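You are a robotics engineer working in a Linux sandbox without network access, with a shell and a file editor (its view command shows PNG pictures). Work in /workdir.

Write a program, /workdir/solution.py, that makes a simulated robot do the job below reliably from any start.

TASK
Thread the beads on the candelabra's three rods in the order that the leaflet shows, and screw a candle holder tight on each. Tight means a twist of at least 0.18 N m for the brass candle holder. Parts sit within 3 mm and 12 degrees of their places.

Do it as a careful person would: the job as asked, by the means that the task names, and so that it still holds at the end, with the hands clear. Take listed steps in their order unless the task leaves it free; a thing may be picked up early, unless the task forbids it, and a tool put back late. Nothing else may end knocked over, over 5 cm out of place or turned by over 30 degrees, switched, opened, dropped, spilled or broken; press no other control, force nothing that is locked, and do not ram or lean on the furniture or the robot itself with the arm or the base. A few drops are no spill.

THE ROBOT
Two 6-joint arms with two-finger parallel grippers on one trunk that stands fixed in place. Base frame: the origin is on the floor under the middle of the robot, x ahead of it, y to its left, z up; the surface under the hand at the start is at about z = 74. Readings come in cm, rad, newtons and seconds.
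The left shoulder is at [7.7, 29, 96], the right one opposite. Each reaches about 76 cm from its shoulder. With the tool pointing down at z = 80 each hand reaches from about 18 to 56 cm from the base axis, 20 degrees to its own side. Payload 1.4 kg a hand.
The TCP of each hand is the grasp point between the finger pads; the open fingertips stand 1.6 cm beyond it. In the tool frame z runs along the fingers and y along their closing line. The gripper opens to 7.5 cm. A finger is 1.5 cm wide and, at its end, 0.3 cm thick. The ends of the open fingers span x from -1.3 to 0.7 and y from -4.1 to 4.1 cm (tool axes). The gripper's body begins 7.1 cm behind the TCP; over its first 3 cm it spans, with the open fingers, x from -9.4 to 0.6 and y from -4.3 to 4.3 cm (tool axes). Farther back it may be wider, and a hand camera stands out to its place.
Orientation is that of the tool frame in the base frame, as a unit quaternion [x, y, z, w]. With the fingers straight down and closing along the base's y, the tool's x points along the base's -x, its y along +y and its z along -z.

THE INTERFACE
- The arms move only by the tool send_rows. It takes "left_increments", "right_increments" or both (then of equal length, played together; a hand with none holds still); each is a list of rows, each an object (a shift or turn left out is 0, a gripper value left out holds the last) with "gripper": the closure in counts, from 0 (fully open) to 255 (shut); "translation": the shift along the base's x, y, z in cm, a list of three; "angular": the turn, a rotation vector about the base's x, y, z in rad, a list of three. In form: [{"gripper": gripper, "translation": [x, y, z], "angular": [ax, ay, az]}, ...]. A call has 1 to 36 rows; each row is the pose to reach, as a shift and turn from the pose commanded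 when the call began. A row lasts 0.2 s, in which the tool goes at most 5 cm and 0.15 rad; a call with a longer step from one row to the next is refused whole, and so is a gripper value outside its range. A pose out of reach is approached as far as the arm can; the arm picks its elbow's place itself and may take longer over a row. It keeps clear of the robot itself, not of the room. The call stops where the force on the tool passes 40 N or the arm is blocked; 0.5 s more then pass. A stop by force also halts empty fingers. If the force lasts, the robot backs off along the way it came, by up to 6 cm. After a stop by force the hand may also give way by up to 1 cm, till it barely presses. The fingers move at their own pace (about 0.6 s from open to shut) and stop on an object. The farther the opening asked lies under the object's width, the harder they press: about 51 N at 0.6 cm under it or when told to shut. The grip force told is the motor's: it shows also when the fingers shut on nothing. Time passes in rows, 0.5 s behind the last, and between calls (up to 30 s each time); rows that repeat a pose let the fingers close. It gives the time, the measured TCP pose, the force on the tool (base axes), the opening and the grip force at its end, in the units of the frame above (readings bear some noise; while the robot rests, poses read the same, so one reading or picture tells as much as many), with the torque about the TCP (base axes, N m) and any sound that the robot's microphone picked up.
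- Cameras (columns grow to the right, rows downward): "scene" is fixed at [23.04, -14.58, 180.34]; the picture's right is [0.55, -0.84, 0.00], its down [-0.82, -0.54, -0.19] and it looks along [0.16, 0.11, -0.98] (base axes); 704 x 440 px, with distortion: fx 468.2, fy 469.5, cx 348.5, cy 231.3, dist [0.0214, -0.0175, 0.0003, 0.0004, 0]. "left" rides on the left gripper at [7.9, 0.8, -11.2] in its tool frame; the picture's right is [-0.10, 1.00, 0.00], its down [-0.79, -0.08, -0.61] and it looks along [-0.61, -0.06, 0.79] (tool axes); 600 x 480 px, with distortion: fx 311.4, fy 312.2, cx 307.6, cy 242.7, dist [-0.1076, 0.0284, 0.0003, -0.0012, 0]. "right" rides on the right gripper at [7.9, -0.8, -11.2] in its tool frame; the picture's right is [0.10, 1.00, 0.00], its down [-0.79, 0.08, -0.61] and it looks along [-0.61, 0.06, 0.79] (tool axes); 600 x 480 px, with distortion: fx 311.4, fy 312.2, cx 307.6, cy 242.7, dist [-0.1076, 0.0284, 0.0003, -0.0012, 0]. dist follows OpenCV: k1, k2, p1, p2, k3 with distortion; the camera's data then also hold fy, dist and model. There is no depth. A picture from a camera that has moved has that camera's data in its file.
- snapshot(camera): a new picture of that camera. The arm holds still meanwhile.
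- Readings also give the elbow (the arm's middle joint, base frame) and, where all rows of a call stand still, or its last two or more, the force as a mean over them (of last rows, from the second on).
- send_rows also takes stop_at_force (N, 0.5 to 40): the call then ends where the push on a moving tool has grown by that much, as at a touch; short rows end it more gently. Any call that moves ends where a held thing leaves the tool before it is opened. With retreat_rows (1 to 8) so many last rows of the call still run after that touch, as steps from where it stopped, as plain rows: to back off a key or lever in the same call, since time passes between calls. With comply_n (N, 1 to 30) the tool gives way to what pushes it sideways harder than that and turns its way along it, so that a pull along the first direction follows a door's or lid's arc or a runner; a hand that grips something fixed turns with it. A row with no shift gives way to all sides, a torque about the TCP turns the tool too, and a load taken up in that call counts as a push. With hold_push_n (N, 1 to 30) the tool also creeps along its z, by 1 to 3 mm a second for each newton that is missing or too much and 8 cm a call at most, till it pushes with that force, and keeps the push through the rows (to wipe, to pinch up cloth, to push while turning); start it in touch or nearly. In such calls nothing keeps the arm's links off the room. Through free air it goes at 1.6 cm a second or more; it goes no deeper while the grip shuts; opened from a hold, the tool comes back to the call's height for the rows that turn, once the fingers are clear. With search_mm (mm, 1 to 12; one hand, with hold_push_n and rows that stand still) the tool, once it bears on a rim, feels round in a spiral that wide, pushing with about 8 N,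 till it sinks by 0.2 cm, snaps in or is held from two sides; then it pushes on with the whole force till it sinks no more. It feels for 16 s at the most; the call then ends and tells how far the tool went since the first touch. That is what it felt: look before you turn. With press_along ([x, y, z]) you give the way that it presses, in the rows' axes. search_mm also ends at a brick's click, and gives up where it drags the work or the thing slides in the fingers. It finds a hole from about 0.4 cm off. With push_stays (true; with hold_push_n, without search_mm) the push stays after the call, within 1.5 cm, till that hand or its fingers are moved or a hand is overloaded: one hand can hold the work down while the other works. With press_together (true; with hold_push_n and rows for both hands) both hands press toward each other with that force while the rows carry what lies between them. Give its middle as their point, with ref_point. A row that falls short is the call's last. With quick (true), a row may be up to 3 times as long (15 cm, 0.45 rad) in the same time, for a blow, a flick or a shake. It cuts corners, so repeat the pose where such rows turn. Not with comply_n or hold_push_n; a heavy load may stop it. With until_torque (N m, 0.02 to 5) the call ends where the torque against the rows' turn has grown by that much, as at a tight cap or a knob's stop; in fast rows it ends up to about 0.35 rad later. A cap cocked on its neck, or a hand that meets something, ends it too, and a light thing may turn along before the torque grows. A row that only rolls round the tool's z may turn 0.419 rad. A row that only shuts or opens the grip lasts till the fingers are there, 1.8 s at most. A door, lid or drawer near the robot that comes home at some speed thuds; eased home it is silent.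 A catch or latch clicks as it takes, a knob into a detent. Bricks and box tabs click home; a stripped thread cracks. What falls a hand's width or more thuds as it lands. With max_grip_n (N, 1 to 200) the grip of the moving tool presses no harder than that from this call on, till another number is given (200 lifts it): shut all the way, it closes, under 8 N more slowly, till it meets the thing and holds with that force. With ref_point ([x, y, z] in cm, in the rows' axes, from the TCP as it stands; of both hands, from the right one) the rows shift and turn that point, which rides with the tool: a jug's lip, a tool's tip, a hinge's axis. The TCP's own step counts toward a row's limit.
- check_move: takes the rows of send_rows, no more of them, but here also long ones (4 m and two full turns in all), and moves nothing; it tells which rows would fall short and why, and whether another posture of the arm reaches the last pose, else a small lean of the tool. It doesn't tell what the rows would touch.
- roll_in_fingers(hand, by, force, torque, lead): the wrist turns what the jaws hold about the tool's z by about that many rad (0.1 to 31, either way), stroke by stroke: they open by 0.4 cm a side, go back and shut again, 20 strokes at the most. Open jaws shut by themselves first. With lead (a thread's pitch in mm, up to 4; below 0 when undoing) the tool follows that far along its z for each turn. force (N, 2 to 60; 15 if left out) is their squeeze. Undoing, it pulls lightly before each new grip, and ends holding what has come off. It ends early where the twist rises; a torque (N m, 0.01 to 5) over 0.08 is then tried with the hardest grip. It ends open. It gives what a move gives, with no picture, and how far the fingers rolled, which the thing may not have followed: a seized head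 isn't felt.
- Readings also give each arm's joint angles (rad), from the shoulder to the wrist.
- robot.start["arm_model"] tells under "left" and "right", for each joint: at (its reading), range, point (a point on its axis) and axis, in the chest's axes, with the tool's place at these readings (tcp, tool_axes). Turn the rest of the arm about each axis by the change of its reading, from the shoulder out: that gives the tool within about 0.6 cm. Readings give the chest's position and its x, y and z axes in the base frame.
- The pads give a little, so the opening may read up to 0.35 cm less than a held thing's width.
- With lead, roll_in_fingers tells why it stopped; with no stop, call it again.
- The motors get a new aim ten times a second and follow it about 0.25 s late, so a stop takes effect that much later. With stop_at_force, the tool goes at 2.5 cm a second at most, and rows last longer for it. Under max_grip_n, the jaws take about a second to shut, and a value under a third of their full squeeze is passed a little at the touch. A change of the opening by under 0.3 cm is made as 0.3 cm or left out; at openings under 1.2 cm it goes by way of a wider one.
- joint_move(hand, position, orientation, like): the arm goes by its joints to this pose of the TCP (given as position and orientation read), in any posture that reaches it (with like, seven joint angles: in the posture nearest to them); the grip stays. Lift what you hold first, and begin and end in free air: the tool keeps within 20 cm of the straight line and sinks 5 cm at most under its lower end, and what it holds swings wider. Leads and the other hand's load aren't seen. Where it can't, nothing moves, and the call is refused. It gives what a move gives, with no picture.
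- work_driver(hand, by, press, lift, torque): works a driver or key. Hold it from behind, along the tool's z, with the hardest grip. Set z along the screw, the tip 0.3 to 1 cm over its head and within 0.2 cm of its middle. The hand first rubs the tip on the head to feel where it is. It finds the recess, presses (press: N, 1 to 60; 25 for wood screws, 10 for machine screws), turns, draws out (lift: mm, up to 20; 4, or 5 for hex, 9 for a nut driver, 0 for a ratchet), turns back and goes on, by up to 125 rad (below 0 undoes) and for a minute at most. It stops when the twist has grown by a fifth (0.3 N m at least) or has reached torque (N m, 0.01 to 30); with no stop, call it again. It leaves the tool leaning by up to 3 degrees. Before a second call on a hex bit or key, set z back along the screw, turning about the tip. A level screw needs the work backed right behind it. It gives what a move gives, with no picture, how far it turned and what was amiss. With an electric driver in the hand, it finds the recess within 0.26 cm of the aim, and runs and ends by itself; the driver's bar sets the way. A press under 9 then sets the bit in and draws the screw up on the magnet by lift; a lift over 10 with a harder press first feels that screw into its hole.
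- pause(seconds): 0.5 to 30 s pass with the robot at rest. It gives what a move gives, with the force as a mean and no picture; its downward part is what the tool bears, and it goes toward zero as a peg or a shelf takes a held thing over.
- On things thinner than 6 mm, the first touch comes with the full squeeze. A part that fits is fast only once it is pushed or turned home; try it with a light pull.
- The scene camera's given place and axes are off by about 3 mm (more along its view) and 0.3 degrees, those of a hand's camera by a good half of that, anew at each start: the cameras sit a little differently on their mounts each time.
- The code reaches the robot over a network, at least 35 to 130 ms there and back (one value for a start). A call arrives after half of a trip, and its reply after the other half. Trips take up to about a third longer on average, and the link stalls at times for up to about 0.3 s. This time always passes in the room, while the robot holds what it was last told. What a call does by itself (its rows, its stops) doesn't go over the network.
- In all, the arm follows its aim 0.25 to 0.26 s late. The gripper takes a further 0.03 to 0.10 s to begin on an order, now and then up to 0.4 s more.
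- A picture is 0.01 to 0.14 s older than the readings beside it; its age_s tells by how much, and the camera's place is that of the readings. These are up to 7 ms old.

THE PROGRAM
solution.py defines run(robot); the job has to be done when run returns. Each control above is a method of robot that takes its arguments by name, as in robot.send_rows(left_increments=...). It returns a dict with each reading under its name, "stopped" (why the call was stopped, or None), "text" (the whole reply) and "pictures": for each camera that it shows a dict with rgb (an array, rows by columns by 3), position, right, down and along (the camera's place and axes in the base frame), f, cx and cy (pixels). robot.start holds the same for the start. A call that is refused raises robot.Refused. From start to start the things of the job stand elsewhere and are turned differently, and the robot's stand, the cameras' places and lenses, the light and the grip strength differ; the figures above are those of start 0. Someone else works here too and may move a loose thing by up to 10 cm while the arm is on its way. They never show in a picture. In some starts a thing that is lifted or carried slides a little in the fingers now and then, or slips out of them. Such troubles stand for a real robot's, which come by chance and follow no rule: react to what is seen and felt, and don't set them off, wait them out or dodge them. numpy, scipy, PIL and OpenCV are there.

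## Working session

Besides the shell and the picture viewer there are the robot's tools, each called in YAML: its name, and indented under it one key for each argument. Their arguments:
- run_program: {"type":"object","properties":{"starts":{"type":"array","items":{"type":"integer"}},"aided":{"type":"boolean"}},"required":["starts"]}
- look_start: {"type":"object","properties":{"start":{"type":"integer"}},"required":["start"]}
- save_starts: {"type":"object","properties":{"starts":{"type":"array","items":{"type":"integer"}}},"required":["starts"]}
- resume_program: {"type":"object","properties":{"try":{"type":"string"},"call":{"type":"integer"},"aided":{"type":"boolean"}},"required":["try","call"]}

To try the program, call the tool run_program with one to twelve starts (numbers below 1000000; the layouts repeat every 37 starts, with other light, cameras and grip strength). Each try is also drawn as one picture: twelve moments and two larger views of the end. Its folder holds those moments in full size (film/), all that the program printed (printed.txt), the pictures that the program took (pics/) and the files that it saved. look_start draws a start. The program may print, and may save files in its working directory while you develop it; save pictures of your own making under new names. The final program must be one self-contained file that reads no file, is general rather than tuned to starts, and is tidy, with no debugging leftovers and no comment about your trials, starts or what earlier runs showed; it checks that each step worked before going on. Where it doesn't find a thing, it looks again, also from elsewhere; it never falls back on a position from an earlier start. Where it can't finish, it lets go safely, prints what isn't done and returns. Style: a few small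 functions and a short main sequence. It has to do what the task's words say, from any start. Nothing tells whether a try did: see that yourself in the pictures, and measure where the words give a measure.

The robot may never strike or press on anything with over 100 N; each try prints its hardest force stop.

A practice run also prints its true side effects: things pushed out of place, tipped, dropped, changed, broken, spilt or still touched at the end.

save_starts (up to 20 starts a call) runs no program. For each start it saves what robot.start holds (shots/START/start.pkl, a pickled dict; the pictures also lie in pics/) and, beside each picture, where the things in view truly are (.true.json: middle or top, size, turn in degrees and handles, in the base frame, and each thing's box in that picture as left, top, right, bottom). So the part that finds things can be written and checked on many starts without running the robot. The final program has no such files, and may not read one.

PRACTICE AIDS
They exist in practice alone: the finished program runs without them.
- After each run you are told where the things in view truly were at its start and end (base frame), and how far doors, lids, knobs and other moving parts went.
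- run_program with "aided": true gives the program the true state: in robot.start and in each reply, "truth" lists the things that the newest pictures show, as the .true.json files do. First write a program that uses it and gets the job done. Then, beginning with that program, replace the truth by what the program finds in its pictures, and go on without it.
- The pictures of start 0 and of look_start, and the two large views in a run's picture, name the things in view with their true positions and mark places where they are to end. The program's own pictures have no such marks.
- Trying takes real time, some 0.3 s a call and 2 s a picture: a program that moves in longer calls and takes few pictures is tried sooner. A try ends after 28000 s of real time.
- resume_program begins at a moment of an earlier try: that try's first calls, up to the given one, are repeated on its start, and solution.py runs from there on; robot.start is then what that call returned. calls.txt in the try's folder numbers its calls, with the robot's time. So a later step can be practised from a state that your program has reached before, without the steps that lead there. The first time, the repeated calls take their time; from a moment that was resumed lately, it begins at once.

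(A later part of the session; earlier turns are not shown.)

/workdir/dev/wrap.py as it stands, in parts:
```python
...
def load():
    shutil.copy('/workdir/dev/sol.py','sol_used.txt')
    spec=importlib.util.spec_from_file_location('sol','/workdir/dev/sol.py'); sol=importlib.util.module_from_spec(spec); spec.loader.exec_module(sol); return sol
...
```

```bash
cd /workdir/dev; cat src/d_scene.py src/g_plan.py; cat wrap.py
```

```text
# ---------------------------------------------------------------- the board, the candelabra and the leaflet

CELL = 0.5
PLAN = np.stack(np.meshgrid(np.arange(5, 100, CELL), np.arange(-75, 75, CELL), 0, indexing="ij"), -1)[:, :, 0]


def plan_view(views, colour, height):
    """How much each cell of a level plane looks like a colour in the pictures that show it."""
    points = PLAN + height * UP
    weights = np.array([view.shows(points) for view in views])
    likes = np.array([sample(view.like(colour), view.project(points)) / 255 for view in views])
    return np.float32((weights * likes).sum(0) / (weights.sum(0) + 0.3))


def best_rectangle(plan, half, yaws, rim_behind=2.0):
    """Middle, yaw and contrast of the rectangle that stands out most from its rim."""
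    span = np.arange(-int((norm(half) + 3) / CELL), int((norm(half) + 3) / CELL) + 1) * CELL
    cells = np.stack(np.meshgrid(span, span, indexing="ij"), -1)

    def best_at(yaw):
        x, y = np.moveaxis(cells @ about(2, yaw)[:2, :2], -1, 0)
        outside = np.maximum(abs(x) - half[0], abs(y) - half[1])
        inner = np.clip(0.5 - outside / CELL, 0, 1) * (outside > -3)
        rim = np.clip(0.5 + outside / CELL, 0, 1) * (outside < 2) * (x < half[0] + rim_behind)
        contrast = cv2.filter2D(plan, -1, inner / inner.sum() - rim / rim.sum(), borderType=cv2.BORDER_CONSTANT)
        return PLAN.reshape(-1, 3)[contrast.argmax(), :2], yaw, contrast.max()

    yaw = max(map(best_at, yaws), key=lambda found: found[2])[1]
    return max(map(best_at, yaw + np.linspace(-3, 3, 9) * DEG), key=lambda found: found[2])


class Board:
    """The felt board. Its x axis points away from the robot, to where the leaflet stands."""

    HALF = np.array([14.5, 35.0])

    def __init__(self, views):
        middle, yaw, contrast = best_rectangle(plan_view(views, "felt", MAT), self.HALF - 0.6, np.arange(-40, 41, 4) * DEG)
        self.middle, self.axes = np.r_[middle, 0], about(2, yaw)
        paper = plan_view(views, "pale", TABLE) * (abs(self.local(PLAN)[..., 0] - self.HALF[0] - 8) < 10)
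        strip, turn, clearness = best_rectangle(paper, np.array([1.5, 21.0]), yaw + np.arange(-12, 13, 4) * DEG, 0)
        if min(contrast, clearness) < 0.3:
            raise Trouble("did not find the board and the leaflet")
        slope = about(2, turn) @ about(1, 25 * DEG)
        self.ground = [box([50, 0, TABLE - 20], [100, 100, 20]), box(self.middle + (MAT - 5) * UP, [*self.HALF, 5], self.axes)]
        self.furniture = [box([*strip, TABLE] + slope @ [3.5, 0, 14], [5, 21.5, 17], slope),
                          box(self.middle + self.axes @ [50, 0, TABLE], [20, 90, 9], self.axes),
                          box(self.middle + self.axes @ [0, -78, TABLE], [90, 20, 90], self.axes)]

    def local(self, points):
        return (points - self.middle) @ self.axes

    def outside(self, points):
        return (abs(self.local(points)[..., :2]) - self.HALF).max(-1)

    def level(self, points):
        """The height of the surface under points."""
        return np.where(self.outside(points) < 0.3, MAT, TABLE)


class Stand(Body):
    """The candelabra with the parts that are on its rods. Its y axis runs along the marble's top."""

    HALF = np.array([4.19, 11.5])
    TIPS = np.array([[0, 7.8, 11.5], [0, 0, 14.7], [0, -7.8, 11.5]])
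    SPREAD = [0.4, 0.4, 0.2, 0.007, 0.007, 0.025]

    def __init__(self):
        self.stacks = [[], [], []]
        super().__init__([], [0, 0, MARBLE], np.eye(3), self.SPREAD)
        self.build()

    def build(self):
        around = about(2, (np.arange(48) + 0.5) * np.pi / 24)[:, :, 0]
        self.pieces = [(np.sign(around) * [*(self.HALF - 2.7), 0] + 2.7 * around, "marble")]
        for rod, (tip, stack) in enumerate(zip(self.TIPS, self.stacks)):
            self.pieces += [(piece + middle, kind.colour) for kind, middle in stack for piece in kind.pieces]
            if self.filled(rod) < tip[2]:
                bare = [(0.285, self.filled(rod) - tip[2]), (0.285, -0.7), (0.26, -0.06), (0.2, 0)]
                self.pieces.append((turned(bare) + tip, "gold"))

    def filled(self, rod):
        return max([middle[2] + kind.top for kind, middle in self.stacks[rod]], default=0.15)

    def add(self, rod, kind):
        foot = self.TIPS[rod, 2] - 0.55 if kind is HOLDER else self.filled(rod)
        self.stacks[rod].append((kind, self.TIPS[rod] * [1, 1, 0] + (foot - kind.bottom) * UP))
        self.build()

    def keep(self, rod, count):
        del self.stacks[rod][count:]
        self.build()

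    def tip(self, rod):
        return self.p + self.R @ self.TIPS[rod]

    def rest(self, middle=None, yaw=None):
        """Take it to stand level, at a place known only roughly."""
        self.p = np.r_[self.p[:2] if middle is None else middle, MARBLE]
        self.R = about(2, bearing(self.R[:, 0]) if yaw is None else yaw)
        self.cov = np.diag(np.square(self.SPREAD))

    def find(self, views, board):
        marble = plan_view(views, "pale", MARBLE) * (board.outside(PLAN) < 3)
        middle, yaw, contrast = best_rectangle(marble, self.HALF, bearing(self.R[:, 0]) + np.arange(-90, 90, 6) * DEG)
        if contrast < 0.35:
            raise Trouble("did not find the candelabra")
        self.rest(middle, yaw)

    def outside(self, points):
        return (abs(((points - self.p) @ self.R)[..., :2]) - self.HALF).max(-1)

    def boxes(self, rods):
        marble = [box(self.p - UP, [*(self.HALF - 2.7 + 2.85 * spoke[:2]), 1], self.R) for spoke in COMPASS[1:4]]
        return marble + [box(self.tip(rod) - 7.5 * UP, [0.3, 0.3, 7.5]) for rod in rods]

    def balls(self, rods):
        return [(*(self.p + self.R @ middle), kind.bulk) for rod in rods for kind, middle in self.stacks[rod]]

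    def others(self, view, rod):
        """The outlines of what is on the other rods."""
        return [Outline(view, self.p + (middle + kind.points) @ self.R.T, kind.colour)
                for other, stack in enumerate(self.stacks) if other != rod for kind, middle in stack]

    def topmost(self, rod):
        kind, middle = self.stacks[rod][-1]
        return Part(kind, self.p + self.R @ middle, UP)


# ---------------------------------------------------------------- choosing how to take and place a part

HEADINGS = np.arange(-180, 180, 7.5) * DEG
LEANS = np.arange(-32.5, 53, 5) * DEG
GRID = tool(*np.meshgrid(HEADINGS, LEANS))
CUP, STEM = 1.0, -1.5  # where along its axis a candle holder is gripped
PAST_FINGERS = slice(64, None)
PAD = np.array([(x, 0, z) for x in (-0.35, -0.05, 0.2, 0.4) for z in (0.4, 0.65, 0.9, 1.1, 1.25, 1.4)])
PAD_COSTS = 4 * (PAD[:, 0] + 0.05) ** 2 + (PAD[:, 2] - 0.4) ** 3  # of holding a part at these places between the fingers


def strain(q, gap):
    """What a posture costs: more the nearer it is to obstacles and to the joints' ends."""
    room = joint_room(q)
    cost = 0.08 / np.maximum(room, 0.01) + 0.15 / np.maximum(q[..., 2], 0.2) ** 2 + 0.1 * (q[..., 4:] ** 2).sum(-1)
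    cost += 1 / np.clip(gap, 0.25, 4) + 40 * np.maximum(0.25 - gap, 0)
    return np.where((room > 0.02) & (gap > -0.3), cost, np.inf)


def cheapest(costs):
    return np.unravel_index(np.argmin(costs), np.shape(costs))


def way_out(R):
    return unit(UP - R[..., 2])


def behind_trunk(arm, p, R):
    """Whether the trunk hides the fingertips from the hand's camera at a pose."""
    sight = p + apply(R, np.linspace(UP, arm.mount[0], 15).reshape(15, *[1] * (R.ndim - 2), 3))
    return Obstacles(arm.linkage, [TRUNK], ()).distance(sight).min(0) < 0.5


def upward(kind, axis):
    """A part's axis in the tool's axes; of a bead, the end that points back toward the wrist."""
    return axis if kind is HOLDER else axis * np.where(axis[..., 2:] > 0, -1, 1)


def lean_for(axis):
    """The tool's lean at which an axis in the tool's axes stands upright."""
    return np.arctan2(-axis[..., 0], -axis[..., 2])


def tilt_cost(kind, leans):
    """What it costs to set a part down at each of the LEANS, if it stands upright at these leans."""
    tilt = kind.tilt(about(1, np.asarray(leans)[..., None] - LEANS)[..., 2])
    return np.where(tilt < 8 * DEG, 4 * tilt, 4 + 4 * tilt)


def stroke_costs(costs):
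    """From the costs of the HEADINGS, those of turning through 2 to 6 of them to either side."""
    return np.array([maximum_filter1d(costs, 2 * half + 1, mode="wrap") + 8 / half for half in range(2, 7)])


class Planner(Workplace):
    def bad_luck(self, p, R):
        """A cost for tool poses like those at which something has failed."""
        return sum((norm(p - at) < 5) * (0.7 + 3 * (norm(norm(R - axes)) < 0.45)) for at, axes in self.failures)

    def grips(self, arm, part, R, handle, but=None):
        """The TCP's places for gripping a part with tool axes R, and their costs."""
        balls = hand_balls(arm.hand, part.kind.width + 1.6)
        dish = [(*(part.p + part.R @ (1.6 * spoke - 0.75 * UP)), 0.4) for spoke in COMPASS if handle]
        ground, things = self.ground(arm, dish), self.things(arm, part if but is None else but)
        places = part.p + handle * part.axis - apply(R[..., None, :, :], PAD)
        room = joint_room(arm.linkage.joints(places, R[..., None, :, :]))
        ends = np.vstack([fingers[fingers[:, 2] > 0.8] for fingers in (balls, hand_balls(arm.hand, part.kind.width))])
        gaps = np.zeros(room.shape)
        corners = (places[..., None, :] + (ends[:, :3] @ inverse(R))[..., None, :, :])[room > 0.02]
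        gaps[room > 0.02] = (ground.distance(corners) - ends[:, 3]).min(-1)
        holds = np.where(gaps > 0, PAD_COSTS + np.interp(gaps, [0, 0.22, 0.6], [2.2, 0.4, 0]) + 0.02 / abs(room), np.inf)
        p = np.take_along_axis(places, holds.argmin(-1)[..., None, None], -2)[..., 0, :]
        q = arm.linkage.joints(p + np.multiply.outer([0, 2, 5], way_out(R)), R)
        gap = np.minimum(things.gap(q, balls), ground.gap(q, balls[balls[:, 2] < 0]))
        return p, strain(q, gap).max(0) + holds.min(-1) + 3 * behind_trunk(arm, p, R) + self.bad_luck(p, R)

    def rod_costs(self, arm, kind, rod, R, middle):
        """The TCP's places for holding a part's foot on a rod's tip, and what threading it so costs."""
        balls, things = hand_balls(arm.hand, kind.width + 1.2), self.things(arm, rod)
        p = self.stand.tip(rod) - kind.bottom * UP - apply(R, middle)
        depth = 0.4 if kind is HOLDER else min(self.stand.TIPS[rod, 2] - self.stand.filled(rod), 5.0)
        q = arm.linkage.joints(np.add.outer([1.0, -min(depth, 1.8), -depth], p[..., 2])[..., None] * UP + p * [1, 1, 0], R)
        above, entered, lowered = strain(q, things.gap(q, balls))
        cost = np.maximum(above, entered) + 0.3 * np.minimum(lowered, 5) + 1.5 * (np.arcsin(-R[..., 2, 0]) - 20 * DEG) ** 2
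        return p, cost + self.bad_luck(p, R)

    def onward_costs(self, kind, rod):
        """For each arm, what it costs to thread a part that was taken upright at each of the LEANS."""
        middle = [0, 0, 0.7] - (kind is HOLDER) * CUP * GRID[..., 2, :]
        costs = {arm: self.rod_costs(arm, kind, rod, GRID, middle)[1] for arm in self.arms}
        return {arm: (stroke_costs(cost).min(0) if kind is HOLDER else cost).min(1) for arm, cost in costs.items()}

    def free_spots(self, count=12):
        spots = self.board.middle + MAT * UP + self.random.uniform(-1, 1, (300, 3)) * [11, 31, 0] @ self.board.axes.T
        room = np.minimum(self.things(self.arms[0]).distance(spots + UP), self.stand.outside(spots))
        return spots[np.argsort(room < 4.5, kind="stable")[:count]]

    def relay_costs(self, kind, onward):
        """Free spots, and for each arm what it costs to set a part down on them and take it on from there."""
        spots, costs = self.free_spots(), {arm: [] for arm in self.arms}
        for spot in spots:
            part = Part(kind, spot - kind.bottom * UP, UP)
            grips = {arm: self.grips(arm, part, GRID, CUP * (kind is HOLDER))[1] for arm in self.arms}
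            after = min((grips[arm] + onward[arm][:, None]).min() for arm in self.arms)
            for arm in self.arms:
                costs[arm].append(grips[arm] + min(after, 30))
        return spots, {arm: np.array(cost) for arm, cost in costs.items()}

    def choices(self, parts, onward, relays=None):
        """The cheapest grip for each part, arm and handle: (cost, arm, part, tool axes, handle).

        Parts beside the candelabra are favoured, since its growing stacks will get in their way.
        """
        for part, arm in itertools.product(parts, self.arms):
            for handle in (CUP, STEM)[:2 - part.upright] if part.kind is HOLDER else (0,):
                costs = self.grips(arm, part, GRID, handle)[1]
                if relays:
                    axis = part.axis @ GRID
                    across = abs(axis[..., 1])
                    setting = relays[1][arm].min((0, 2)) + tilt_cost(part.kind, lean_for(axis))
                    costs = costs + setting.min(-1) + 12 * np.minimum(across, 0.8) + 2
                else:
                    costs = costs + onward[arm][:, None]
                yield costs.min() - 3 * (self.stand.outside(part.p) < 4), arm, part, GRID[cheapest(costs)], handle

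    def choose(self, kind, rod):
        """The best grip on a part of a kind for a rod, and the relays if it must be set down on the way."""
        parts, onward, relays = [part for part in self.parts if part.kind is kind], self.onward_costs(kind, rod), None
        best = min(self.choices([part for part in parts if part.upright], onward), key=itemgetter(0), default=[np.inf])
        if best[0] > 12:
            relays = self.relay_costs(kind, onward)
            other = min(self.choices(parts, onward, relays), key=itemgetter(0), default=[np.inf])
            best, relays = (other, relays) if other[0] < best[0] else (best, None)
        if best[0] == np.inf:
            raise Trouble(f"found no {kind.name} that can be taken")
        return best, relays
"""development wrapper: logs what sol.py does"""
import sys,time,pickle,traceback,os,shutil,importlib.util
sys.path.insert(0,'/workdir/dev')
from rec import Rec
import numpy as np
np.set_printoptions(precision=2,suppress=True,linewidth=200)
def instrument(sol,rec):
    S=dict(depth=0,fits=[],job=None,t0=time.time())
    out=open('trace.txt','w')
    def say(*a):
        print('%4d %s'%(len(rec.log),' '*S['depth']),*a,flush=True,file=out)
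        if a[0] in('!! TROUBLE','HEARD') and str(a[1])!=S.get('last'): print(len(rec.log),str(a[1])[:100]); S['last']=str(a[1])
    def short(x):
        if isinstance(x,sol.Arm): return x.hand[0]
        if isinstance(x,sol.Part): return '%s@%s/%d'%(x.kind.name[:4],x.p,x.kind.tilt(x.axis)/sol.DEG)
        if isinstance(x,sol.Kind): return x.name[:4]
        if isinstance(x,np.ndarray) and x.shape==(3,3): return 'h%d/l%d'%(np.arctan2(-x[0,1],x[1,1])/sol.DEG,np.arcsin(-x[2,0])/sol.DEG)
        if isinstance(x,float): return '%.2f'%x
        if isinstance(x,(int,np.integer,bool,np.ndarray)) or x is None: return str(x)
        return '.'
    def trace(cls,name,after=None,quiet=False):
        f=getattr(cls,name,None)
        if f is None: return
        def g(self,*a,**k):
            if isinstance(self,sol.Job): S['job']=self
            if not quiet: say(name,*map(short,a))
            S['depth']+=1
            try: r=f(self,*a,**k)
            except sol.Trouble as t:
                if not getattr(t,'said',0): say('!! TROUBLE',t); t.said=1
                raise
            finally: S['depth']-=1
            if after: after(self,r,*a,**k)
            return r
        setattr(cls,name,g)
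    def stock(j,*a):
        say('stock',[sum(p.kind is k for p in j.parts) for k in sol.KINDS],'stand',j.stand.p,'%.1f'%(sol.bearing(j.stand.R[:,0])/sol.DEG),*[short(p) for p in j.parts if not p.upright])
    def state(j,r,*a):
        if r: rec.save(); pickle.dump(S['fits'],open('fits.pkl','wb')); pickle.dump(snapshot(j),open('state_%04d.pkl'%len(rec.log),'wb')); say('done t=%.0f real=%.0f stand'%(max(a.reply['time_s'] for a in j.arms),time.time()-S['t0']),j.stand.p,'%.1f'%(sol.bearing(j.stand.R[:,0])/sol.DEG))
    def snapshot(j):
        return dict(E=[a.errors for a in j.arms],W=[a.wood for a in j.arms],aim=[a.aim for a in j.arms],board=j.board.__dict__,stand=(j.stand.p,j.stand.R,[[sol.KINDS.index(k) for k,_ in s] for s in j.stand.stacks]),parts=[(sol.KINDS.index(p.kind),p.p,p.axis) for p in j.parts])
    for n in ('pick','put_down','thread','start_holder','recover','back_off','wiggle','let_go'): trace(sol.Job,n,quiet=n=='back_off')
    trace(sol.Job,'advance',lambda j,r,k,rod:state(j,k is sol.HOLDER)); trace(sol.Job,'tighten'); trace(sol.Job,'put_on',lambda j,r,*a:state(j,True),True)
    trace(sol.Job,'survey',lambda j,r,*a:(stock(j),state(j,True))); trace(sol.Job,'inspect',stock)
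    trace(sol.Job,'is_on',lambda j,r,*a:say('is_on',r),True)
    trace(sol.Arm,'feel_down',lambda a,r,p,R,d:say('feel_down %.2f of %.2f, off'%(r,d),(a.pose[0]-p)[:2],'F',a.reply[a.hand+'_ft_force']),True)
    trace(sol.Arm,'grip',lambda a,r,o:o or say('grip %.2f'%a.opening),True)
    trace(sol.Arm,'swing',lambda a,r,*x,**k:k and say('swing',k['until_torque'],r,(a.reply['stopped'] or '')[:18],'turned %.2f'%sol.wrap(sol.bearing(a.pose[1][:,1])-sol.bearing(x[2][:,1])),'real %.0f'%(time.time()-S['t0']),a.reply[a.hand+'_wrist_torque'],a.reply[a.hand+'_ft_force']),True)
    send=sol.Arm.send
    def send2(self,*a,**k):
        try: return send(self,*a,**k)
        finally:
            if self.reply.get('heard'): say('HEARD',self.reply['heard'])
    sol.Arm.send=send2
    view=sol.Arm.view
    def view2(self):
        v=view(self); v.n=len(rec.log)-1; v.truth=rec.log[-1]['r'].get('truth'); return v
    sol.Arm.view=view2
    fit=sol.Body.fit
    draw=sol.Body.draw_to_edges
    def draw2(self,*a): r=draw(self,*a); S['raw'].append(r); return r
    sol.Body.draw_to_edges=draw2; S['raw']=[]
    def fit2(self,v,least,search=12,hiding=()):
        p0,R0=self.p.copy(),self.R.copy(); S['raw']=[]; r=fit(self,v,least,search,hiding)
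        if 1:
            name=self.kind.name[:4] if isinstance(self,sol.Part) else 'stand'; hand=v.opening==20
            say('fit',name+('*' if hand else ''),'%.2f'%r,np.array(S['raw']) if len(S['raw'])>1 else '',self.p,'moved',self.p-p0,'turn %.1f'%(sol.norm(self.R[:,2]-R0[:,2])/sol.DEG))
            f=self.rim(v,3,hiding)
            if f:
                o,c=sol.nearest_edges(*f[2:]); S['fits'].append(dict(n=v.n,name=name,hand=hand,r=r,p=self.p.copy(),R=self.R.copy(),u=np.float32(v.project(f[0])),good=c*(abs(o)<1)>.5,pose=v.arm.pose,arm=v.arm.hand))
        return r
    sol.Body.fit=fit2
    return S
def load():
    shutil.copy('/workdir/dev/sol.py','sol_used.txt')
    spec=importlib.util.spec_from_file_location('sol','/workdir/dev/sol.py'); sol=importlib.util.module_from_spec(spec); spec.loader.exec_module(sol); return sol
def restore(sol,job,f):
    d=pickle.load(open(f,'rb'))
    for a,e,w,aim in zip(job.arms,d['E'],d['W'],d['aim']): a.set_errors(e); a.wood=w; a.aim=aim
    job.board=sol.Board.__new__(sol.Board); job.board.__dict__=d['board']
    job.stand.p,job.stand.R,st=d['stand']
    for rod,s in enumerate(st):
        for k in s: job.stand.add(rod,sol.KINDS[k])
    job.parts=[sol.Part(sol.KINDS[k],p,a) for k,p,a in d['parts']]
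def shorten(sol):
    tw=sol.Job.twist; ti=sol.Job.tighten
    def twist(j,arm,pivot,p,R,angles,push,torque):
        j.n+=1
        if j.n==1: return tw(j,arm,pivot,p,R,angles,push,torque)
        return True,0.01
    def tighten(j,rod): j.n=0; return ti(j,rod)
    sol.Job.twist=twist; sol.Job.tighten=tighten
def go(robot,main=None,short=False):
    sol=load(); rec=Rec(robot)
    if short: shorten(sol)
    S=instrument(sol,rec)
    try: main(sol,rec) if main else sol.run(rec)
    except Exception: print(traceback.format_exc()[-700:])
    finally: print('stacks',[len(x) for x in S['job'].stand.stacks],'real %.0f'%(time.time()-S['t0']),'cpu %.0f'%time.process_time()); rec.save(); pickle.dump(S['fits'],open('fits.pkl','wb'))
```

```bash
cd /workdir/dev; cat src/a_core.py src/b_view.py; cat ed.py tr.sh
```

```text
"""Thread the beads on the candelabra's rods and screw the candle holders tight.

Lengths are in cm, angles in rad, and places in the robot's base frame.
"""
import contextlib
import copy
import itertools
from operator import itemgetter

import cv2
import numpy as np
from scipy.ndimage import gaussian_filter1d, maximum_filter1d
from scipy.optimize import least_squares
from scipy.spatial.distance import cdist
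from scipy.spatial.transform import Rotation

UP = np.array([0.0, 0.0, 1.0])
DEG = np.pi / 180


class Trouble(Exception):
    """A step did not work."""


def norm(v):
    return np.linalg.norm(v, axis=-1)


def unit(v):
    return np.asarray(v, float) / np.maximum(norm(v), 1e-9)[..., None]


def rotation(vector):
    vector = np.array(vector, float)
    return Rotation.from_rotvec(vector.reshape(-1, 3)).as_matrix().reshape(vector.shape + (3,))


def about(axis, angle):
    """Rotation matrices about the x (0), y (1) or z (2) axis."""
    i, j = (axis + 1) % 3, (axis + 2) % 3
    R = np.zeros(np.shape(angle) + (3, 3))
    R[..., axis, axis] = 1
    R[..., i, i] = R[..., j, j] = np.cos(angle)
    R[..., j, i] = np.sin(angle)
    R[..., i, j] = -R[..., j, i]
    return R


def axes_along(axis):
    """The least rotation that turns the z axis to this direction."""
    return about(2, bearing(axis)) @ about(1, np.arccos(np.clip(axis[..., 2], -1, 1))) @ about(2, -bearing(axis))


def apply(R, v):
    return np.einsum("...ij,...j->...i", R, np.asarray(v, float))


def inverse(R):
    return np.swapaxes(R, -1, -2)


def bearing(v):
    return np.arctan2(v[..., 1], v[..., 0])


def wrap(angle):
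    return (angle + np.pi) % (2 * np.pi) - np.pi


# ---------------------------------------------------------------- the arms' geometry

SIDE = {"left": 1, "right": -1}
FINGERS_DOWN = np.diag([-1.0, 1.0, -1.0])
UPPER_ARM, FOREARM, WRIST, HAND = 26.4, np.hypot(24.5, 6.0), 7.4, np.array([4.4, 0.0, 16.63])
ELBOW_SKEW = np.arctan2(6.0, 24.5)
JOINT_RANGE = np.array([[-1.9, 1.9], [-1.2, 1.9], [0.25, 2.55], [-1.42, 1.42], [-1.35, 1.35], [-1.9, 1.9]])
JOINT_STIFFNESS = np.array([8000.0, 8000.0, 8000.0, 1000.0, 1000.0, 1000.0])  # N cm / rad
CAMERA_MOUNT = {"left": ([7.818, 0.600, -11.205], [-0.4966, -0.5476, 1.6016]),
                "right": ([7.834, -0.784, -11.222], [-0.5338, -0.4842, 1.4155])}
FINGERTIPS = np.array([[0.55, -3.88, 1.3], [0.55, 3.88, 1.3]])
PLAIN_POSTURE = np.array([0.0, 0.5, 1.6, 0.8, 0.0, 0.0])
USUAL_ERRORS = np.array([[0, 0.007, 0, 0, 0, 0, -0.03, 0.04, 0, 0.002, -0.0195, 0, 0, 0.08, 0],  # their means and spreads
                         [0.018, 0.008, 0.008] + [0.05] * 3 + [0.1] * 3 + [0.005, 0.005, 0.018] + [0.2] * 3])


def tool(heading, lean):
    """The tool's axes with the fingers leaning from straight down toward a heading."""
    return about(2, heading) @ about(1, -np.asarray(lean)) @ FINGERS_DOWN


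class Linkage:
    """An arm's joints: yaw, lift, bend, pitch, sway and roll."""

    def __init__(self, shoulder=(0, 0, 0)):
        self.shoulder = np.array(shoulder, float)

    def links(self, q):
        """Elbow, forearm's end, wrist, wrist axes, TCP and tool axes for joint angles q."""
        yaw, lift, bend, pitch, sway, roll = np.moveaxis(np.asarray(q, float), -1, 0)
        plane = about(2, yaw)
        elbow = self.shoulder + apply(plane, [2.0, 0, 0]) + apply(plane @ about(1, lift), UPPER_ARM * UP)
        end = elbow + apply(plane @ about(1, lift + bend), FOREARM * UP)
        axes = plane @ about(1, lift + bend + ELBOW_SKEW + pitch - np.pi)
        wrist = end - apply(axes, WRIST * UP)
        R = axes @ about(0, sway) @ about(2, roll) @ FINGERS_DOWN
        return elbow, end, wrist, axes, wrist + apply(R, HAND), R

    def pose(self, q):
        return self.links(q)[4:]

    def joints(self, p, R):
        """Joint angles for tool poses; out of reach the elbow's angle is negative."""
        w = p - apply(R, HAND) - self.shoulder
        yaw = bearing(w)
        M = about(2, -yaw) @ R @ FINGERS_DOWN
        nod, sway = np.arctan2(M[..., 0, 2], M[..., 2, 2]), -np.arcsin(np.clip(M[..., 1, 2], -1, 1))
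        out, up = norm(w[..., :2]) - 2.0 + WRIST * np.sin(nod), w[..., 2] + WRIST * np.cos(nod)
        cosine = (out ** 2 + up ** 2 - UPPER_ARM ** 2 - FOREARM ** 2) / (2 * UPPER_ARM * FOREARM)
        bend = np.where(cosine > 1, 1 - cosine, np.arccos(np.clip(cosine, -1, 1)))
        lift = np.arctan2(out, up) - np.arctan2(FOREARM * np.sin(bend), UPPER_ARM + FOREARM * np.cos(bend))
        pitch = nod + np.pi - lift - bend - ELBOW_SKEW
        return np.stack([yaw, lift, bend, pitch, sway, np.arctan2(M[..., 1, 0], M[..., 1, 1])], -1)

    def balls(self, q, hand):
        """Centres (postures, balls, 3) and radii of the hand's balls, the wrist and the forearm."""
        elbow, end, wrist, axes, p, R = self.links(np.atleast_2d(q))
        arm = [wrist + apply(axes, [6.3, 0, 2.3])] + [end + t * (elbow - end) for t in np.linspace(0, 1, 6)]
        centres = np.concatenate([p[:, None] + hand[:, :3] @ inverse(R), np.stack(arm, 1)], 1)
        return centres, np.r_[hand[:, 3], np.full(len(arm), 4.6)]


def joint_room(q):
    """How far the tightest joint is from the end of its range."""
    return np.minimum(q - JOINT_RANGE[:, 0], JOINT_RANGE[:, 1] - q).min(-1)


def sag(q):
    """How far the joints give under the arm's weight beyond what the motors read."""
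    _, lift, bend, pitch, sway, _ = np.moveaxis(np.asarray(q, float), -1, 0)
    nod = lift + bend + ELBOW_SKEW + pitch - np.pi
    hand = -np.sin(nod) * (0.8 + 0.6 * np.cos(sway))
    fore = hand + 5.2 * np.sin(lift + bend)
    torques = [0 * nod, fore + 8.3 * np.sin(lift), fore, hand, -0.6 * np.sin(sway) * np.cos(nod), 0 * nod]
    return np.stack(torques, -1) * [0, 0.0007, 0.001, 0.006, 0.012, 0]


def hand_balls(hand, opening):
    """The gripper and its camera as balls (x, y, z, radius) in the tool's axes."""
    ribs = [((0.45, 1.25, 0.16), (-0.3, -5.0, 1.0)), ((0.0, 1.33, 0.16), (-2.3, -4.8, 0.9)),
            ((-0.4, 1.42, 0.16), (-4.2, -4.4, 0.8)), ((-5.0, -4.9, 0.8), (-8.8, -5.6, 0.6))]
    x, z, r = np.vstack([np.add(a, np.outer(np.linspace(0, 1, 8) ** 1.5, np.subtract(b, a))) for a, b in ribs]).T
    fingers = [np.c_[x, side * (opening / 2 + r), z, r] for side in (-1, 1)]
    rail = [(x, y, -7.1, 1.5) for x in np.linspace(-7.9, -0.9, 5) for y in np.linspace(-2.8, 2.8, 5)]
    motor = [(-4.4, 0, z, 3.2) for z in (-10.5, -13.0, -16.0)]
    stalk = [(x, 0, -12.4, 0.6) for x in range(-1, 8)] + [(8.8, 0.7 * SIDE[hand], -12.2, 1.55)]
    return np.vstack(fingers + [rail, motor, stalk])


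# ---------------------------------------------------------------- obstacles and routes

def box(middle, half, axes=np.eye(3)):
    return np.array(middle, float), axes, np.array(half, float)


class Obstacles:
    """Boxes (middle, axes, half sizes) and balls (x, y, z, radius) that an arm keeps away from."""

    def __init__(self, linkage, boxes, balls):
        self.linkage, self.boxes, self.balls = linkage, boxes, np.reshape(balls, (-1, 4))

    def distance(self, points):
        flat = points.reshape(-1, 3)
        least = (cdist(flat, self.balls[:, :3]) - self.balls[:, 3]).min(1, initial=50.0)
        for middle, axes, half in self.boxes:
            d = np.abs((flat - middle) @ axes) - half
            least = np.minimum(least, norm(np.maximum(d, 0)) + np.minimum(d.max(1), 0))
        return least.reshape(points.shape[:-1])

    def gap(self, q, balls):
        """The least gap between the arm and the obstacles in each posture; -9 past a joint's range."""
        q = np.asarray(q)
        gaps, valid = np.full(q.shape[:-1], -9.0), joint_room(q) >= 0
        if valid.any():
            centres, radii = self.linkage.balls(q[valid], balls)
            gaps[valid] = (self.distance(centres) - radii).min(1)
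        return gaps


def postures_between(a, b, step=3.5, swing=0.12):
    """Postures after a up to b, so close that the tool shifts by step and turns by swing at most."""
    p, R = Linkage().pose(np.linspace(a, b, 9))
    turned = Rotation.from_matrix(R[1:] @ inverse(R[:-1])).magnitude()
    count = int(8 * max(norm(np.diff(p, axis=0)).max() / step, turned.max() / swing)) + 1
    return np.linspace(a, b, count + 1)[1:]


def route(start, goal, obstacles, balls, gap=1.5):
    """Postures to pass on a free way from start to goal, by two detours at most."""
    start = np.clip(start, *JOINT_RANGE.T)
    ends, end_gaps = obstacles.linkage.pose([start, goal])[0], obstacles.gap([start, goal], balls)

    def free(a, b):
        way = postures_between(a, b, 1.5, 0.08)
        near_ends = (end_gaps - 0.4 + 0.15 * cdist(obstacles.linkage.pose(way)[0], ends)).min(1)
        return (obstacles.gap(way, balls) >= np.minimum(gap, near_ends)).all()

    def effort(a, b):
        return norm((a - b) * [3.0, 3.0, 2.0, 1.5, 1.0, 0.7])

    if free(start, goal):
        return [goal]
    random = np.random.default_rng(0)
    stops = start + random.uniform(0, 1, (600, 1)) * (goal - start)
    stops += random.uniform(0.1, 0.7, (600, 1)) * (random.normal(size=(600, 6)) * 0.7 - [0, 0.7, 0, 0, 0, 0])
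    stops = stops[obstacles.gap(stops, balls) > 2.5]
    firsts, lasts = [], []
    for stop in stops[np.argsort(effort(start, stops) + effort(stops, goal))]:
        first, last = free(start, stop), free(stop, goal)
        if first and last:
            return [stop, goal]
        pairs = [(stop, b) for b in lasts[-5:] if first] + [(a, stop) for a in firsts[-5:] if last]
        for a, b in pairs:
            if free(a, b):
                return [a, b, goal]
        firsts += [stop] * int(first)
        lasts += [stop] * int(last)
    raise Trouble("found no free way for the arm")


# ---------------------------------------------------------------- pictures

def tint(rgb):
    """Red and blue against green, and the green level, all as logarithms."""
    log = np.log(cv2.GaussianBlur(np.float32(rgb), (0, 0), 0.8) + 6)
    return log - log[..., 1:2] * np.float32([1, 0, 1])


def wood_tint(views):
    """The tint of the table's wood in these pictures, which stands for their light and colour cast."""
    t = np.vstack([tint(view.rgb)[:200:3, ::3].reshape(-1, 3) for view in views])
    return np.median(t[(abs(t[:, 0] - 0.2) < 0.15) & (abs(t[:, 2] + 0.33) < 0.17) & (t[:, 1] > np.median(t[:, 1]) - 0.2)], 0)


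def colour_margins(t):
    """By how much a tint, taken against the wood's, passes each test of each colour."""
    red, level, blue = np.ascontiguousarray(np.moveaxis(t, -1, 0))
    return {"teal": [(-0.5 - red) / 0.3],
            "purple": [(blue - 0.55) / 0.25, (blue - red - 0.35) / 0.2],
            "pink": [(red - 0.28) / 0.2, (blue - 0.3) / 0.15, (red + 0.35 - blue) / 0.2],
            "gold": [(0.14 * np.minimum(level, 0.3) - 0.19 - blue) / 0.15],
            "pale": [(blue - 0.085) / 0.08, (level + 0.6) / 0.3, (0.2 - abs(red + 0.07)) / 0.1],
            "marble": [(blue - 0.085) / 0.08, (level + 0.3) / 0.3, (0.2 - abs(red + 0.07)) / 0.1],
            "felt": [(blue - 0.06) / 0.08, (-0.55 - level) / 0.3, (0.15 - abs(red - 0.08)) / 0.08]}


def fingertips(views):
    """Directions to the ends of the open fingers, which are dark in every picture of a camera."""
    brightest = np.max([cv2.GaussianBlur(np.float32(view.rgb[..., 1]), (0, 0), 0.7) for view in views], 0)
    tips = []
    for left in (195, 360):
        crop = cv2.resize(brightest[175:235, left:left + 60], None, fx=4, fy=4)
        _, labels, stats, _ = cv2.connectedComponentsWithStats(np.uint8(crop < np.percentile(crop, [3, 50]).mean()))
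        rows, columns = np.nonzero(labels == 1 + stats[1:, cv2.CC_STAT_AREA].argmax())
        top = rows < rows.min() + 12
        tips.append([left + (columns[top].mean() - 1.5) / 4, 175 + (rows[top].mean() - 1.5) / 4])
    return views[0].sight_lines(tips)


def sample(image, pixels):
    """The image at pixel places; 0 outside it."""
    flat = np.float32(pixels).reshape(-1, pixels.shape[-2], 2)
    return np.float32(cv2.remap(image, flat, None, cv2.INTER_LINEAR)).reshape(pixels.shape[:-1] + image.shape[2:])


class View:
    """A picture from a hand's camera, with the joint readings at which it was taken."""

    def __init__(self, arm, picture):
        self.arm, self.rgb, self.maps = arm, np.ascontiguousarray(picture["rgb"], np.uint8), {}
        self.opening = arm.opening
        self.focal = np.array([picture["f"], picture["fy"]])
        self.centre = np.array([picture["cx"], picture["cy"]])
        self.lens = np.array(picture["dist"], float)
        axes = Rotation.from_matrix(np.transpose([picture[k] for k in ("right", "down", "along")])).as_matrix()
        place, turn = CAMERA_MOUNT[arm.hand]
        R = axes @ rotation(turn).T
        self.reading = arm.linkage.joints(picture["position"] - R @ place, R)
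        self.place()

    def place(self):
        self.p, self.R = self.arm.camera(self.arm.corrected(self.reading))

    def like(self, colour):
        """How much each pixel looks like a colour: 0 to 255."""
        if not self.maps:
            t = tint(self.rgb) - self.arm.wood
            self.maps = {name: np.uint8(255 * np.clip(0.5 + np.min(margins, 0), 0, 1)) for name, margins in colour_margins(t).items()}
        return self.maps[colour]

    def project(self, points):
        local = (points - self.p) @ self.R
        xy = local[..., :2] / np.maximum(local[..., 2:], 0.01)
        r2 = np.minimum((xy ** 2).sum(-1, keepdims=True), 4.0)
        k1, k2, p1, p2 = self.lens[:4]
        skew = 2 * xy * (xy @ [p2, p1])[..., None] + r2 * [p2, p1]
        return (xy * (1 + k1 * r2 + k2 * r2 ** 2) + skew) * self.focal + self.centre

    def sight_lines(self, pixels):
        """Directions in the camera's own axes."""
        xy = ((np.reshape(pixels, (-1, 2)) - self.centre) / self.focal)[:, None]
        xy = cv2.undistortPointsIter(xy, np.eye(3), self.lens, None, None, (3, 30, 1e-9))[:, 0]
        return unit(np.c_[xy, np.ones(len(xy))])

    def shows(self, points):
        """Whether points lie in the picture and are not behind the gripper."""
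        u, v = np.moveaxis(self.project(points), -1, 0)
        aside = abs(u - 308) - 11 * self.opening
        return (abs(u - 300) < 295) & (v > 4) & (v < np.where(aside < -12, 330, 188 + 0.8 * np.maximum(aside - 15, 0)))

    def in_hand(self):
        """The same picture for a part between the fingers, in the tool's axes. There a pearl may have any shade."""
        anywhere = np.full_like(self.like("pale"), 255)
        view = copy.copy(self)
        view.maps = dict(self.maps, pale=anywhere)
        (view.p, view.R), view.opening = self.arm.mount, 20.0
        return view
def sub(f,a,b):
    f='/workdir/dev/src/'+f.replace('.py','')+'.py'; s=open(f).read(); assert s.count(a)==1,(f,a,s.count(a)); open(f,'w').write(s.replace(a,b))
def between(f,a,b,new):
    f='/workdir/dev/src/'+f.replace('.py','')+'.py'; s=open(f).read(); assert s.count(a)==1,(f,a,s.count(a)); i=s.index(a); j=s.index(b,i) if b else len(s); open(f,'w').write(s[:i]+new+s[j:])
#!/bin/bash
awk -v a=$2 -v b=$3 '$1>=a && $1<=b' /workdir/runs/$1/trace.txt | cut -c1-${4:-170}
```

```bash
cd /workdir/dev; cat t16.py; cat t14.py; cat dbg.py; ls /workdir/runs | tail -30; df -h /workdir | tail -1
```

```text
from replay import *
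rows=[]
for d in sorted(glob.glob('/workdir/runs/022_*')):
    run=os.path.basename(d); job,L,fits,view=replay(run); st=job.stand; prev=None; i=0
    for line in open(d+'/trace.txt'):
        w=line.split()
        if w[1]=='is_on' and w[2]=='True':
            n=int(w[0])
            if (run,n) in(('022_start7',613),('022_start14',678)): break
            if (run,n)==('022_start15',743) or i>=len(STEPS): continue
            v=view(n-1); f=[f for f in fits if f['n']==n-1 and f['name']=='stand'][0]; st.p,st.R=f['p'],f['R']
            def feats(kind,rod,label):
                lo=st.filled(rod); st.add(rod,kind); part=st.topmost(rod); others=st.others(v,rod)
                hi=min(st.filled(rod),st.TIPS[rod,2])
                if v.shows(part.p) and norm(v.p-part.p)<32 and not any(o.covers(part.p[None])[0] for o in others):
                    a=st.topmost(rod).fit(v,0,5,others)
                    p2=st.topmost(rod); p2.cov=p2.cov*.16; a2=p2.draw_to_edges(v,3,others)
                    lo=max(lo,hi-(kind.top-kind.bottom))
                    bare=Body([(turned([(.285,lo+.1),(.285,hi)])+st.TIPS[rod]*[1,1,0],'gold')],st.p,st.R,[.1]*3+[.002]*3); b=bare.draw_to_edges(v,3,others)
                    inner=part.p+.7*kind.points; fill=(sample(v.like(kind.colour),v.project(inner))>127).mean()
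                    ax=part.p+np.linspace(kind.bottom,kind.top,9)[1:-1,None]*UP; g=(sample(v.like('gold'),v.project(ax))>127).mean()
                    rows.append((kind.name[:4],label,a,a2,b,fill,g,run,n))
                st.keep(rod,-1)
            feats(*STEPS[i],1); st.add(STEPS[i][1],STEPS[i][0]); i+=1
            for rod in range(3):
                nxt=[k for k,r in STEPS[i:] if r==rod]
                if nxt: feats(nxt[0],rod,0)
pickle.dump(rows,open('ison.pkl','wb'))
np.set_printoptions(precision=2,suppress=True,linewidth=200)
for k in KN:
    for lab in (1,0):
        X=np.array([r[2:7] for r in rows if r[0]==k and r[1]==lab]); print(k,lab,len(X),*[np.percentile(c,[0,5,50,95,100]) for c in X.T])
from data import *
import re
np.set_printoptions(precision=2,suppress=True,linewidth=200)
rows=[]
for d in sorted(glob.glob('/workdir/runs/%s_*'%sys.argv[1])):
    run=os.path.basename(d); fits=pickle.load(open(d+'/fits.pkl','rb')); KN={k.name[:4]:k for k in KINDS}
    for line in open(d+'/trace.txt'):
        w=line.split()
        if w[1] in('start_holder','thread'): rod=int(w[3]); hl=w[4]
        if w[1]=='feel_down' and w[4]!='-0.10,':
            n=int(w[0]); F=[f for f in fits if f['n']==n]
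            if len(F)<2: rows.append(('-',float(w[2]),run,n,hl)); continue
            h,s=F[:2]; p,R=h['pose']; k=KN[h['name']]; ax=R@h['R'][:,2]; ax*=np.sign(ax[2])
            e=p+R@h['p']+k.bottom*ax-(s['p']+s['R']@Stand.TIPS[rod]); los=-unit(R[:,0]*[1,1,0])
            rows.append((h['name'],round(-e[2],2),float(w[2]),run,n,hl,np.array([e@los,e@R[:,1]]),'tilt %.1f'%(np.arccos(ax[2])/DEG),' '.join(w[-3:])))
for r in sorted([r for r in rows if r[0]=='cand'],key=lambda r:r[1]): print(*r[1:])
print([r[1:] for r in rows if r[0]=='-'])
for k in ('gold','teal','pink','pear','purp'):
    E=np.array([r[6] for r in rows if r[0]==k]); print(k,E.mean(0),E.std(0),min(r[1] for r in rows if r[0]==k))
"""dbg.py RUN a b [kind]: the groups that loose_parts sees in these calls' pictures"""
from replay import *
def groups(run,a,b,name=None,cache={}):
    if run not in cache: cache.clear(); cache[run]=replay(run)
    job,L,fits,view=cache[run]; V=[view(e['n']) for e in L[a:b] if e['name']=='snapshot']; seen=Sightings(V)
    for i in range(len(seen.view)):
        if name and KINDS[seen.kind[i]].name[:4]==name and len(V)<6: print('   blob',V[seen.view[i]].n+1,V[seen.view[i]].project(V[seen.view[i]].p+V[seen.view[i]].R@seen.line[i]))
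    for g,place in seen.groups(0.02,2):
        k=seen.kind_of(g)
        if name and k.name[:4]!=name: continue
        level=job.board.level(place); part,ag=examine(seen,g,place,level)
        print(k.name[:4],len(g),sum(v.shows(place) for v in V),place,'dz %.2f'%(place[2]-level-k.top),part.p,'tilt %d'%(k.tilt(part.axis)/DEG),'agree %.2f'%ag)
    return job,V,seen
if __name__=='__main__': groups(sys.argv[1],int(sys.argv[2]),int(sys.argv[3]),*sys.argv[4:])
016_start22
016_start25
016_start3
016_start36
016_start7
016_start8
017_start18
017_start36
018_start0
019_start0
019_start1
019_start5
019_start8
020_start0
020_start1
020_start14
020_start7
021_start7
022_start14
022_start15
022_start18
022_start19
022_start22
022_start23
022_start25
022_start27
022_start3
022_start33
022_start36
022_start7
/dev/vda        252G  3.8G   78G   5% /
```

```bash
cd /workdir/dev; python3 t14.py 022 2>&1 | cut -c1-140; cat replay.py; python3 - <<'E'
import pickle,numpy as np
rows=pickle.load(open('ison.pkl','rb'))
np.set_printoptions(precision=2,suppress=True,linewidth=200)
for k in sorted({r[0] for r in rows}):
    for lab in (1,0):
        X=np.array([r[2:7] for r in rows if r[0]==k and r[1]==lab]); print(k,lab,len(X),np.percentile(X[:,0],[0,5,50,95,100]),np.percentile(X[:,2],[0,5,50,95,100]),'accept',((X[:,0]>=.58)&(X[:,0]>X[:,2])).mean())
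E
```

```text
0.02 0.23 022_start3 882 h14/l44 [-0.03 -0.29] tilt 2.7 [-2.7, -0.2, 3.0]
0.15 0.27 022_start25 847 h7/l33 [ 0.08 -0.12] tilt 2.4 [2.2, -3.4, 5.0]
0.24 0.39 022_start36 832 h67/l43 [ 0.14 -0.02] tilt 3.6 [9.4, 1.1, 5.3]
0.31 0.35 022_start25 1110 h14/l33 [ 0.04 -0.04] tilt 2.3 [-0.1, -2.4, 8.0]
0.31 0.42 022_start27 781 h14/l23 [-0.01  0.03] tilt 0.9 [-1.0, 0.2, 7.3]
0.35 0.41 022_start27 838 h82/l34 [0.08 0.02] tilt 0.5 [0.3, -0.2, 5.7]
0.35 0.45 022_start36 772 h22/l43 [ 0.22 -0.06] tilt 1.2 [4.7, -3.1, 2.9]
0.36 0.48 022_start14 746 h22/l34 [ 0.13 -0.  ] tilt 0.2 [-4.9, 3.4, -1.3]
0.37 0.47 022_start22 762 h22/l28 [0.24 0.01] tilt 2.0 [-7.9, 3.4, -0.7]
0.38 0.44 022_start15 721 h82/l53 [0.13 0.05] tilt 1.6 [-3.5, -0.7, 0.7]
0.41 0.47 022_start3 978 h0/l34 [ 0.26 -0.04] tilt 1.9 [2.0, -1.7, 2.3]
0.41 0.47 022_start33 680 h22/l23 [ 0.22 -0.11] tilt 1.8 [-2.5, 2.1, 5.6]
0.43 0.52 022_start15 882 h22/l40 [0.15 0.03] tilt 3.7 [-7.5, 6.1, -2.4]
0.43 0.46 022_start27 883 h7/l34 [ 0.09 -0.07] tilt 3.2 [0.7, -0.9, 0.1]
0.45 0.51 022_start25 931 h82/l52 [ 0.36 -0.05] tilt 0.4 [-7.2, -3.0, 0.3]
0.46 0.47 022_start22 712 h45/l23 [ 0.24 -0.07] tilt 0.8 [2.1, 0.5, 2.1]
0.46 0.48 022_start23 788 h14/l23 [0.28 0.02] tilt 1.6 [-0.4, 0.5, -0.3]
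0.47 0.5 022_start19 782 h52/l46 [ 0.29 -0.01] tilt 0.6 [-2.6, -1.1, -0.2]
0.47 0.49 022_start23 837 h82/l27 [0.09 0.03] tilt 1.0 [-3.7, -0.9, -0.2]
0.48 0.45 022_start15 672 h29/l35 [ 0.25 -0.03] tilt 1.4 [1.3, -0.3, 2.7]
0.48 0.48 022_start36 881 h75/l52 [ 0.1  -0.03] tilt 0.6 [-6.7, -1.7, -1.7]
0.49 0.46 022_start25 796 h22/l23 [ 0.24 -0.03] tilt 2.0 [-1.3, 1.5, -1.4]
0.49 0.47 022_start33 945 h14/l24 [ 0.15 -0.01] tilt 1.9 [2.4, -2.1, -1.2]
0.5 0.55 022_start23 887 h7/l28 [0.2  0.07] tilt 2.3 [4.0, -5.5, 2.8]
0.51 0.49 022_start14 700 h37/l29 [ 0.15 -0.03] tilt 1.5 [-0.5, -0.5, 0.8]
0.52 0.51 022_start33 726 h82/l33 [0.34 0.06] tilt 1.4 [8.1, 3.8, 0.3]
0.55 0.51 022_start22 1058 h29/l34 [ 0.19 -0.01] tilt 1.6 [1.1, -0.8, -0.6]
0.56 0.66 022_start19 833 h59/l28 [0.24 0.01] tilt 1.9 [-10.4, -1.3, -2.3]
0.56 0.63 022_start19 1029 h67/l41 [ 0.05 -0.1 ] tilt 1.1 [0.9, 0.2, 0.8]
0.59 0.52 022_start14 867 h29/l34 [0.19 0.  ] tilt 1.5 [1.3, -1.0, 2.7]
[(0.36, '022_start19', 168, 'h-37/l53'), (0.42, '022_start25', 199, 'h-7/l17'), (0.38, '022_start25', 408, 'h-29/l22'), (0.64, '022_start3',
gold [0.09 0.02] [0.08 0.05] 0.97
teal [0.13 0.02] [0.07 0.04] 0.94
pink [0.06 0.  ] [0.06 0.05] 0.62
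pear [0.09 0.01] [0.07 0.05] 0.96
purp [ 0.05 -0.01] [0.05 0.04] 0.9
from data import *
import show,wrap
def replay(run):
    L,F=show.files(run); r=Dummy(); r.start=L[0]['r']; job=Job(r)
    wrap.restore(sol,job,sorted(glob.glob(f'/workdir/runs/{run}/state_*.pkl'))[0])
    fits=pickle.load(open(f'/workdir/runs/{run}/fits.pkl','rb')); arms={a.hand:a for a in job.arms}
    def view(n):
        (c,p),=L[n]['r']['pictures'].items(); a=arms[c]
        a.read(next(e['r'] for e in L[n::-1] if c+'_position' in e['r']))
        v=View(a,dict(p,rgb=cv2.imread(F[n])[...,::-1].copy())); v.truth=L[n]['r'].get('truth'); v.n=n; v.pose=a.pose; return v
    return job,L,fits,view
KN={k.name[:4]:k for k in KINDS}
def calls(run,a,b,hand):
    job,L,fits,view=replay(run); arm=[x for x in job.arms if x.hand[0]==hand][0]; h=arm.hand
    for e in L[a:b]:
        r=e['r']
        if h+'_position' not in r or e['name']=='snapshot': print(e['n']+1,e['name']); continue
        arm.read(r); rows=e['kw'].get(h+'_increments',[{}])
        print(e['n']+1,len(rows),np.round(rows[-1].get('translation',0),2),rows[0].get('gripper',''),'p',arm.pose[0].round(2),'F',r[h+'_ft_force'],r[h+'_wrist_torque'],'w',r[h+'_gripper_width'],r[h+'_grasp_force'],(r['stopped'] or '')[:70])
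if __name__=='__main__': calls(sys.argv[1],int(sys.argv[2])-1,int(sys.argv[3]),sys.argv[4])
cand 1 15 [0.72 0.73 0.85 0.94 0.99] [0.   0.   0.31 0.47 0.52] accept 1.0
cand 0 118 [0.04 0.14 0.23 0.37 0.49] [0.   0.   0.73 0.91 0.93] accept 0.0
gold 1 45 [0.67 0.73 0.88 0.95 0.97] [0.23 0.32 0.52 0.72 0.79] accept 1.0
gold 0 38 [0.06 0.08 0.19 0.38 0.46] [0.55 0.66 0.83 0.92 0.95] accept 0.0
pear 1 47 [0.72 0.75 0.87 0.93 0.94] [0.13 0.17 0.26 0.36 0.43] accept 1.0
pear 0 138 [0.13 0.18 0.26 0.39 0.46] [0.51 0.64 0.78 0.87 0.93] accept 0.0
pink 1 35 [0.76 0.8  0.89 0.93 0.94] [0.18 0.2  0.33 0.48 0.53] accept 1.0
pink 0 82 [0.11 0.14 0.21 0.35 0.44] [0.57 0.61 0.75 0.84 0.89] accept 0.0
purp 1 36 [0.69 0.76 0.9  0.95 0.98] [0.13 0.18 0.25 0.37 0.41] accept 1.0
purp 0 120 [0.15 0.2  0.29 0.43 0.47] [0.48 0.64 0.8  0.92 0.95] accept 0.0
teal 1 36 [0.65 0.78 0.88 0.95 0.96] [0.12 0.17 0.23 0.35 0.37] accept 1.0
teal 0 79 [0.08 0.13 0.23 0.31 0.35] [0.59 0.65 0.78 0.88 0.93] accept 0.0
```

```bash
cd /workdir/runs; grep -h HEARD 022_*/trace.txt | awk '{$1="";print}' | cut -c1-100 | sort | uniq -c | sort -rn | head; grep -c HEARD 022_*/trace.txt; grep -h TROUBLE 022_*/trace.txt | awk '{$1="";print}' | cut -c1-80 | sort | uniq -c | sort -rn; cd ../dev; ./tr.sh 022_start15 718 750 150
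```

```text
      1  HEARD thud
022_start14/trace.txt:0
022_start15/trace.txt:0
022_start18/trace.txt:0
022_start19/trace.txt:0
022_start22/trace.txt:0
022_start23/trace.txt:0
022_start25/trace.txt:1
022_start27/trace.txt:0
022_start3/trace.txt:0
022_start33/trace.txt:0
022_start36/trace.txt:0
022_start7/trace.txt:0
     21  !! TROUBLE found no candle holder that can be taken
     18  !! TROUBLE found no gold spacer that can be taken
     15  !! TROUBLE found no pink bead that can be taken
      5  !! TROUBLE the candelabra is not where it was seen
      2  !! TROUBLE a pearl is not where it was seen
      1  !! TROUBLE the pink bead is not seen on its rod
      1  !! TROUBLE the left arm stopped: stopped in row 9 (left hand): the held thing l
      1  !! TROUBLE the left arm stopped: left hand out of reach, approached as far as t
      1  !! TROUBLE the fingers did not get round a candle holder
      1  !! TROUBLE the candle holder is not seen on its rod
      1  !! TROUBLE found no pearl that can be taken
      1  !! TROUBLE a teal bead is not where it was seen
      1  !! TROUBLE a candle holder is not where it was seen
 721     feel_down 0.44 of 0.45, off [0.05 0.  ] F [-3.5, -0.7, 0.7]
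 722     fit cand* 0.84  [0.59 0.02 1.32] moved [ 0.04  0.02 -0.12] turn 0.8
 722     fit stand 0.75 [0.75 0.76] [52.34  9.61 77.07] moved [ 0.08 -0.22 -0.04] turn 0.2
 728     fit stand 0.78 [0.78 0.78] [52.44  9.57 77.04] moved [ 0.11 -0.03 -0.03] turn 0.1
 728     fit cand 0.85  [54.59  2.02 89.93] moved [ 0.21  0.01 -0.05] turn 1.4
 728    is_on True
 728   done t=731 real=1574 stand [52.44  9.57 77.04] 14.2
 728   tighten 2
 731    fit cand 0.82  [54.43  2.26 89.98] moved [0.05 0.26 0.  ] turn 0.4
 733    fit cand 0.89  [54.47  2.37 90.01] moved [0.04 0.11 0.02] turn 0.4
 737    fit cand 0.93  [54.47  2.21 90.07] moved [-0.   -0.16  0.06] turn 0.3
 740    !! TROUBLE the fingers did not get round a candle holder
 740   recover cand 2
 743     fit stand 0.83  [52.36  9.66 77.1 ] moved [-0.09  0.09  0.07] turn 0.2
 743     fit cand 0.83  [54.35  2.13 90.07] moved [ 0.06 -0.   -0.  ] turn 1.7
 743    is_on True
 743   tighten 2
 745    fit cand 0.88  [54.36  2.2  90.11] moved [0.07 0.07 0.04] turn 0.4
 747    fit cand 0.89  [54.42  2.27 90.09] moved [ 0.06  0.07 -0.01] turn 0.5
```

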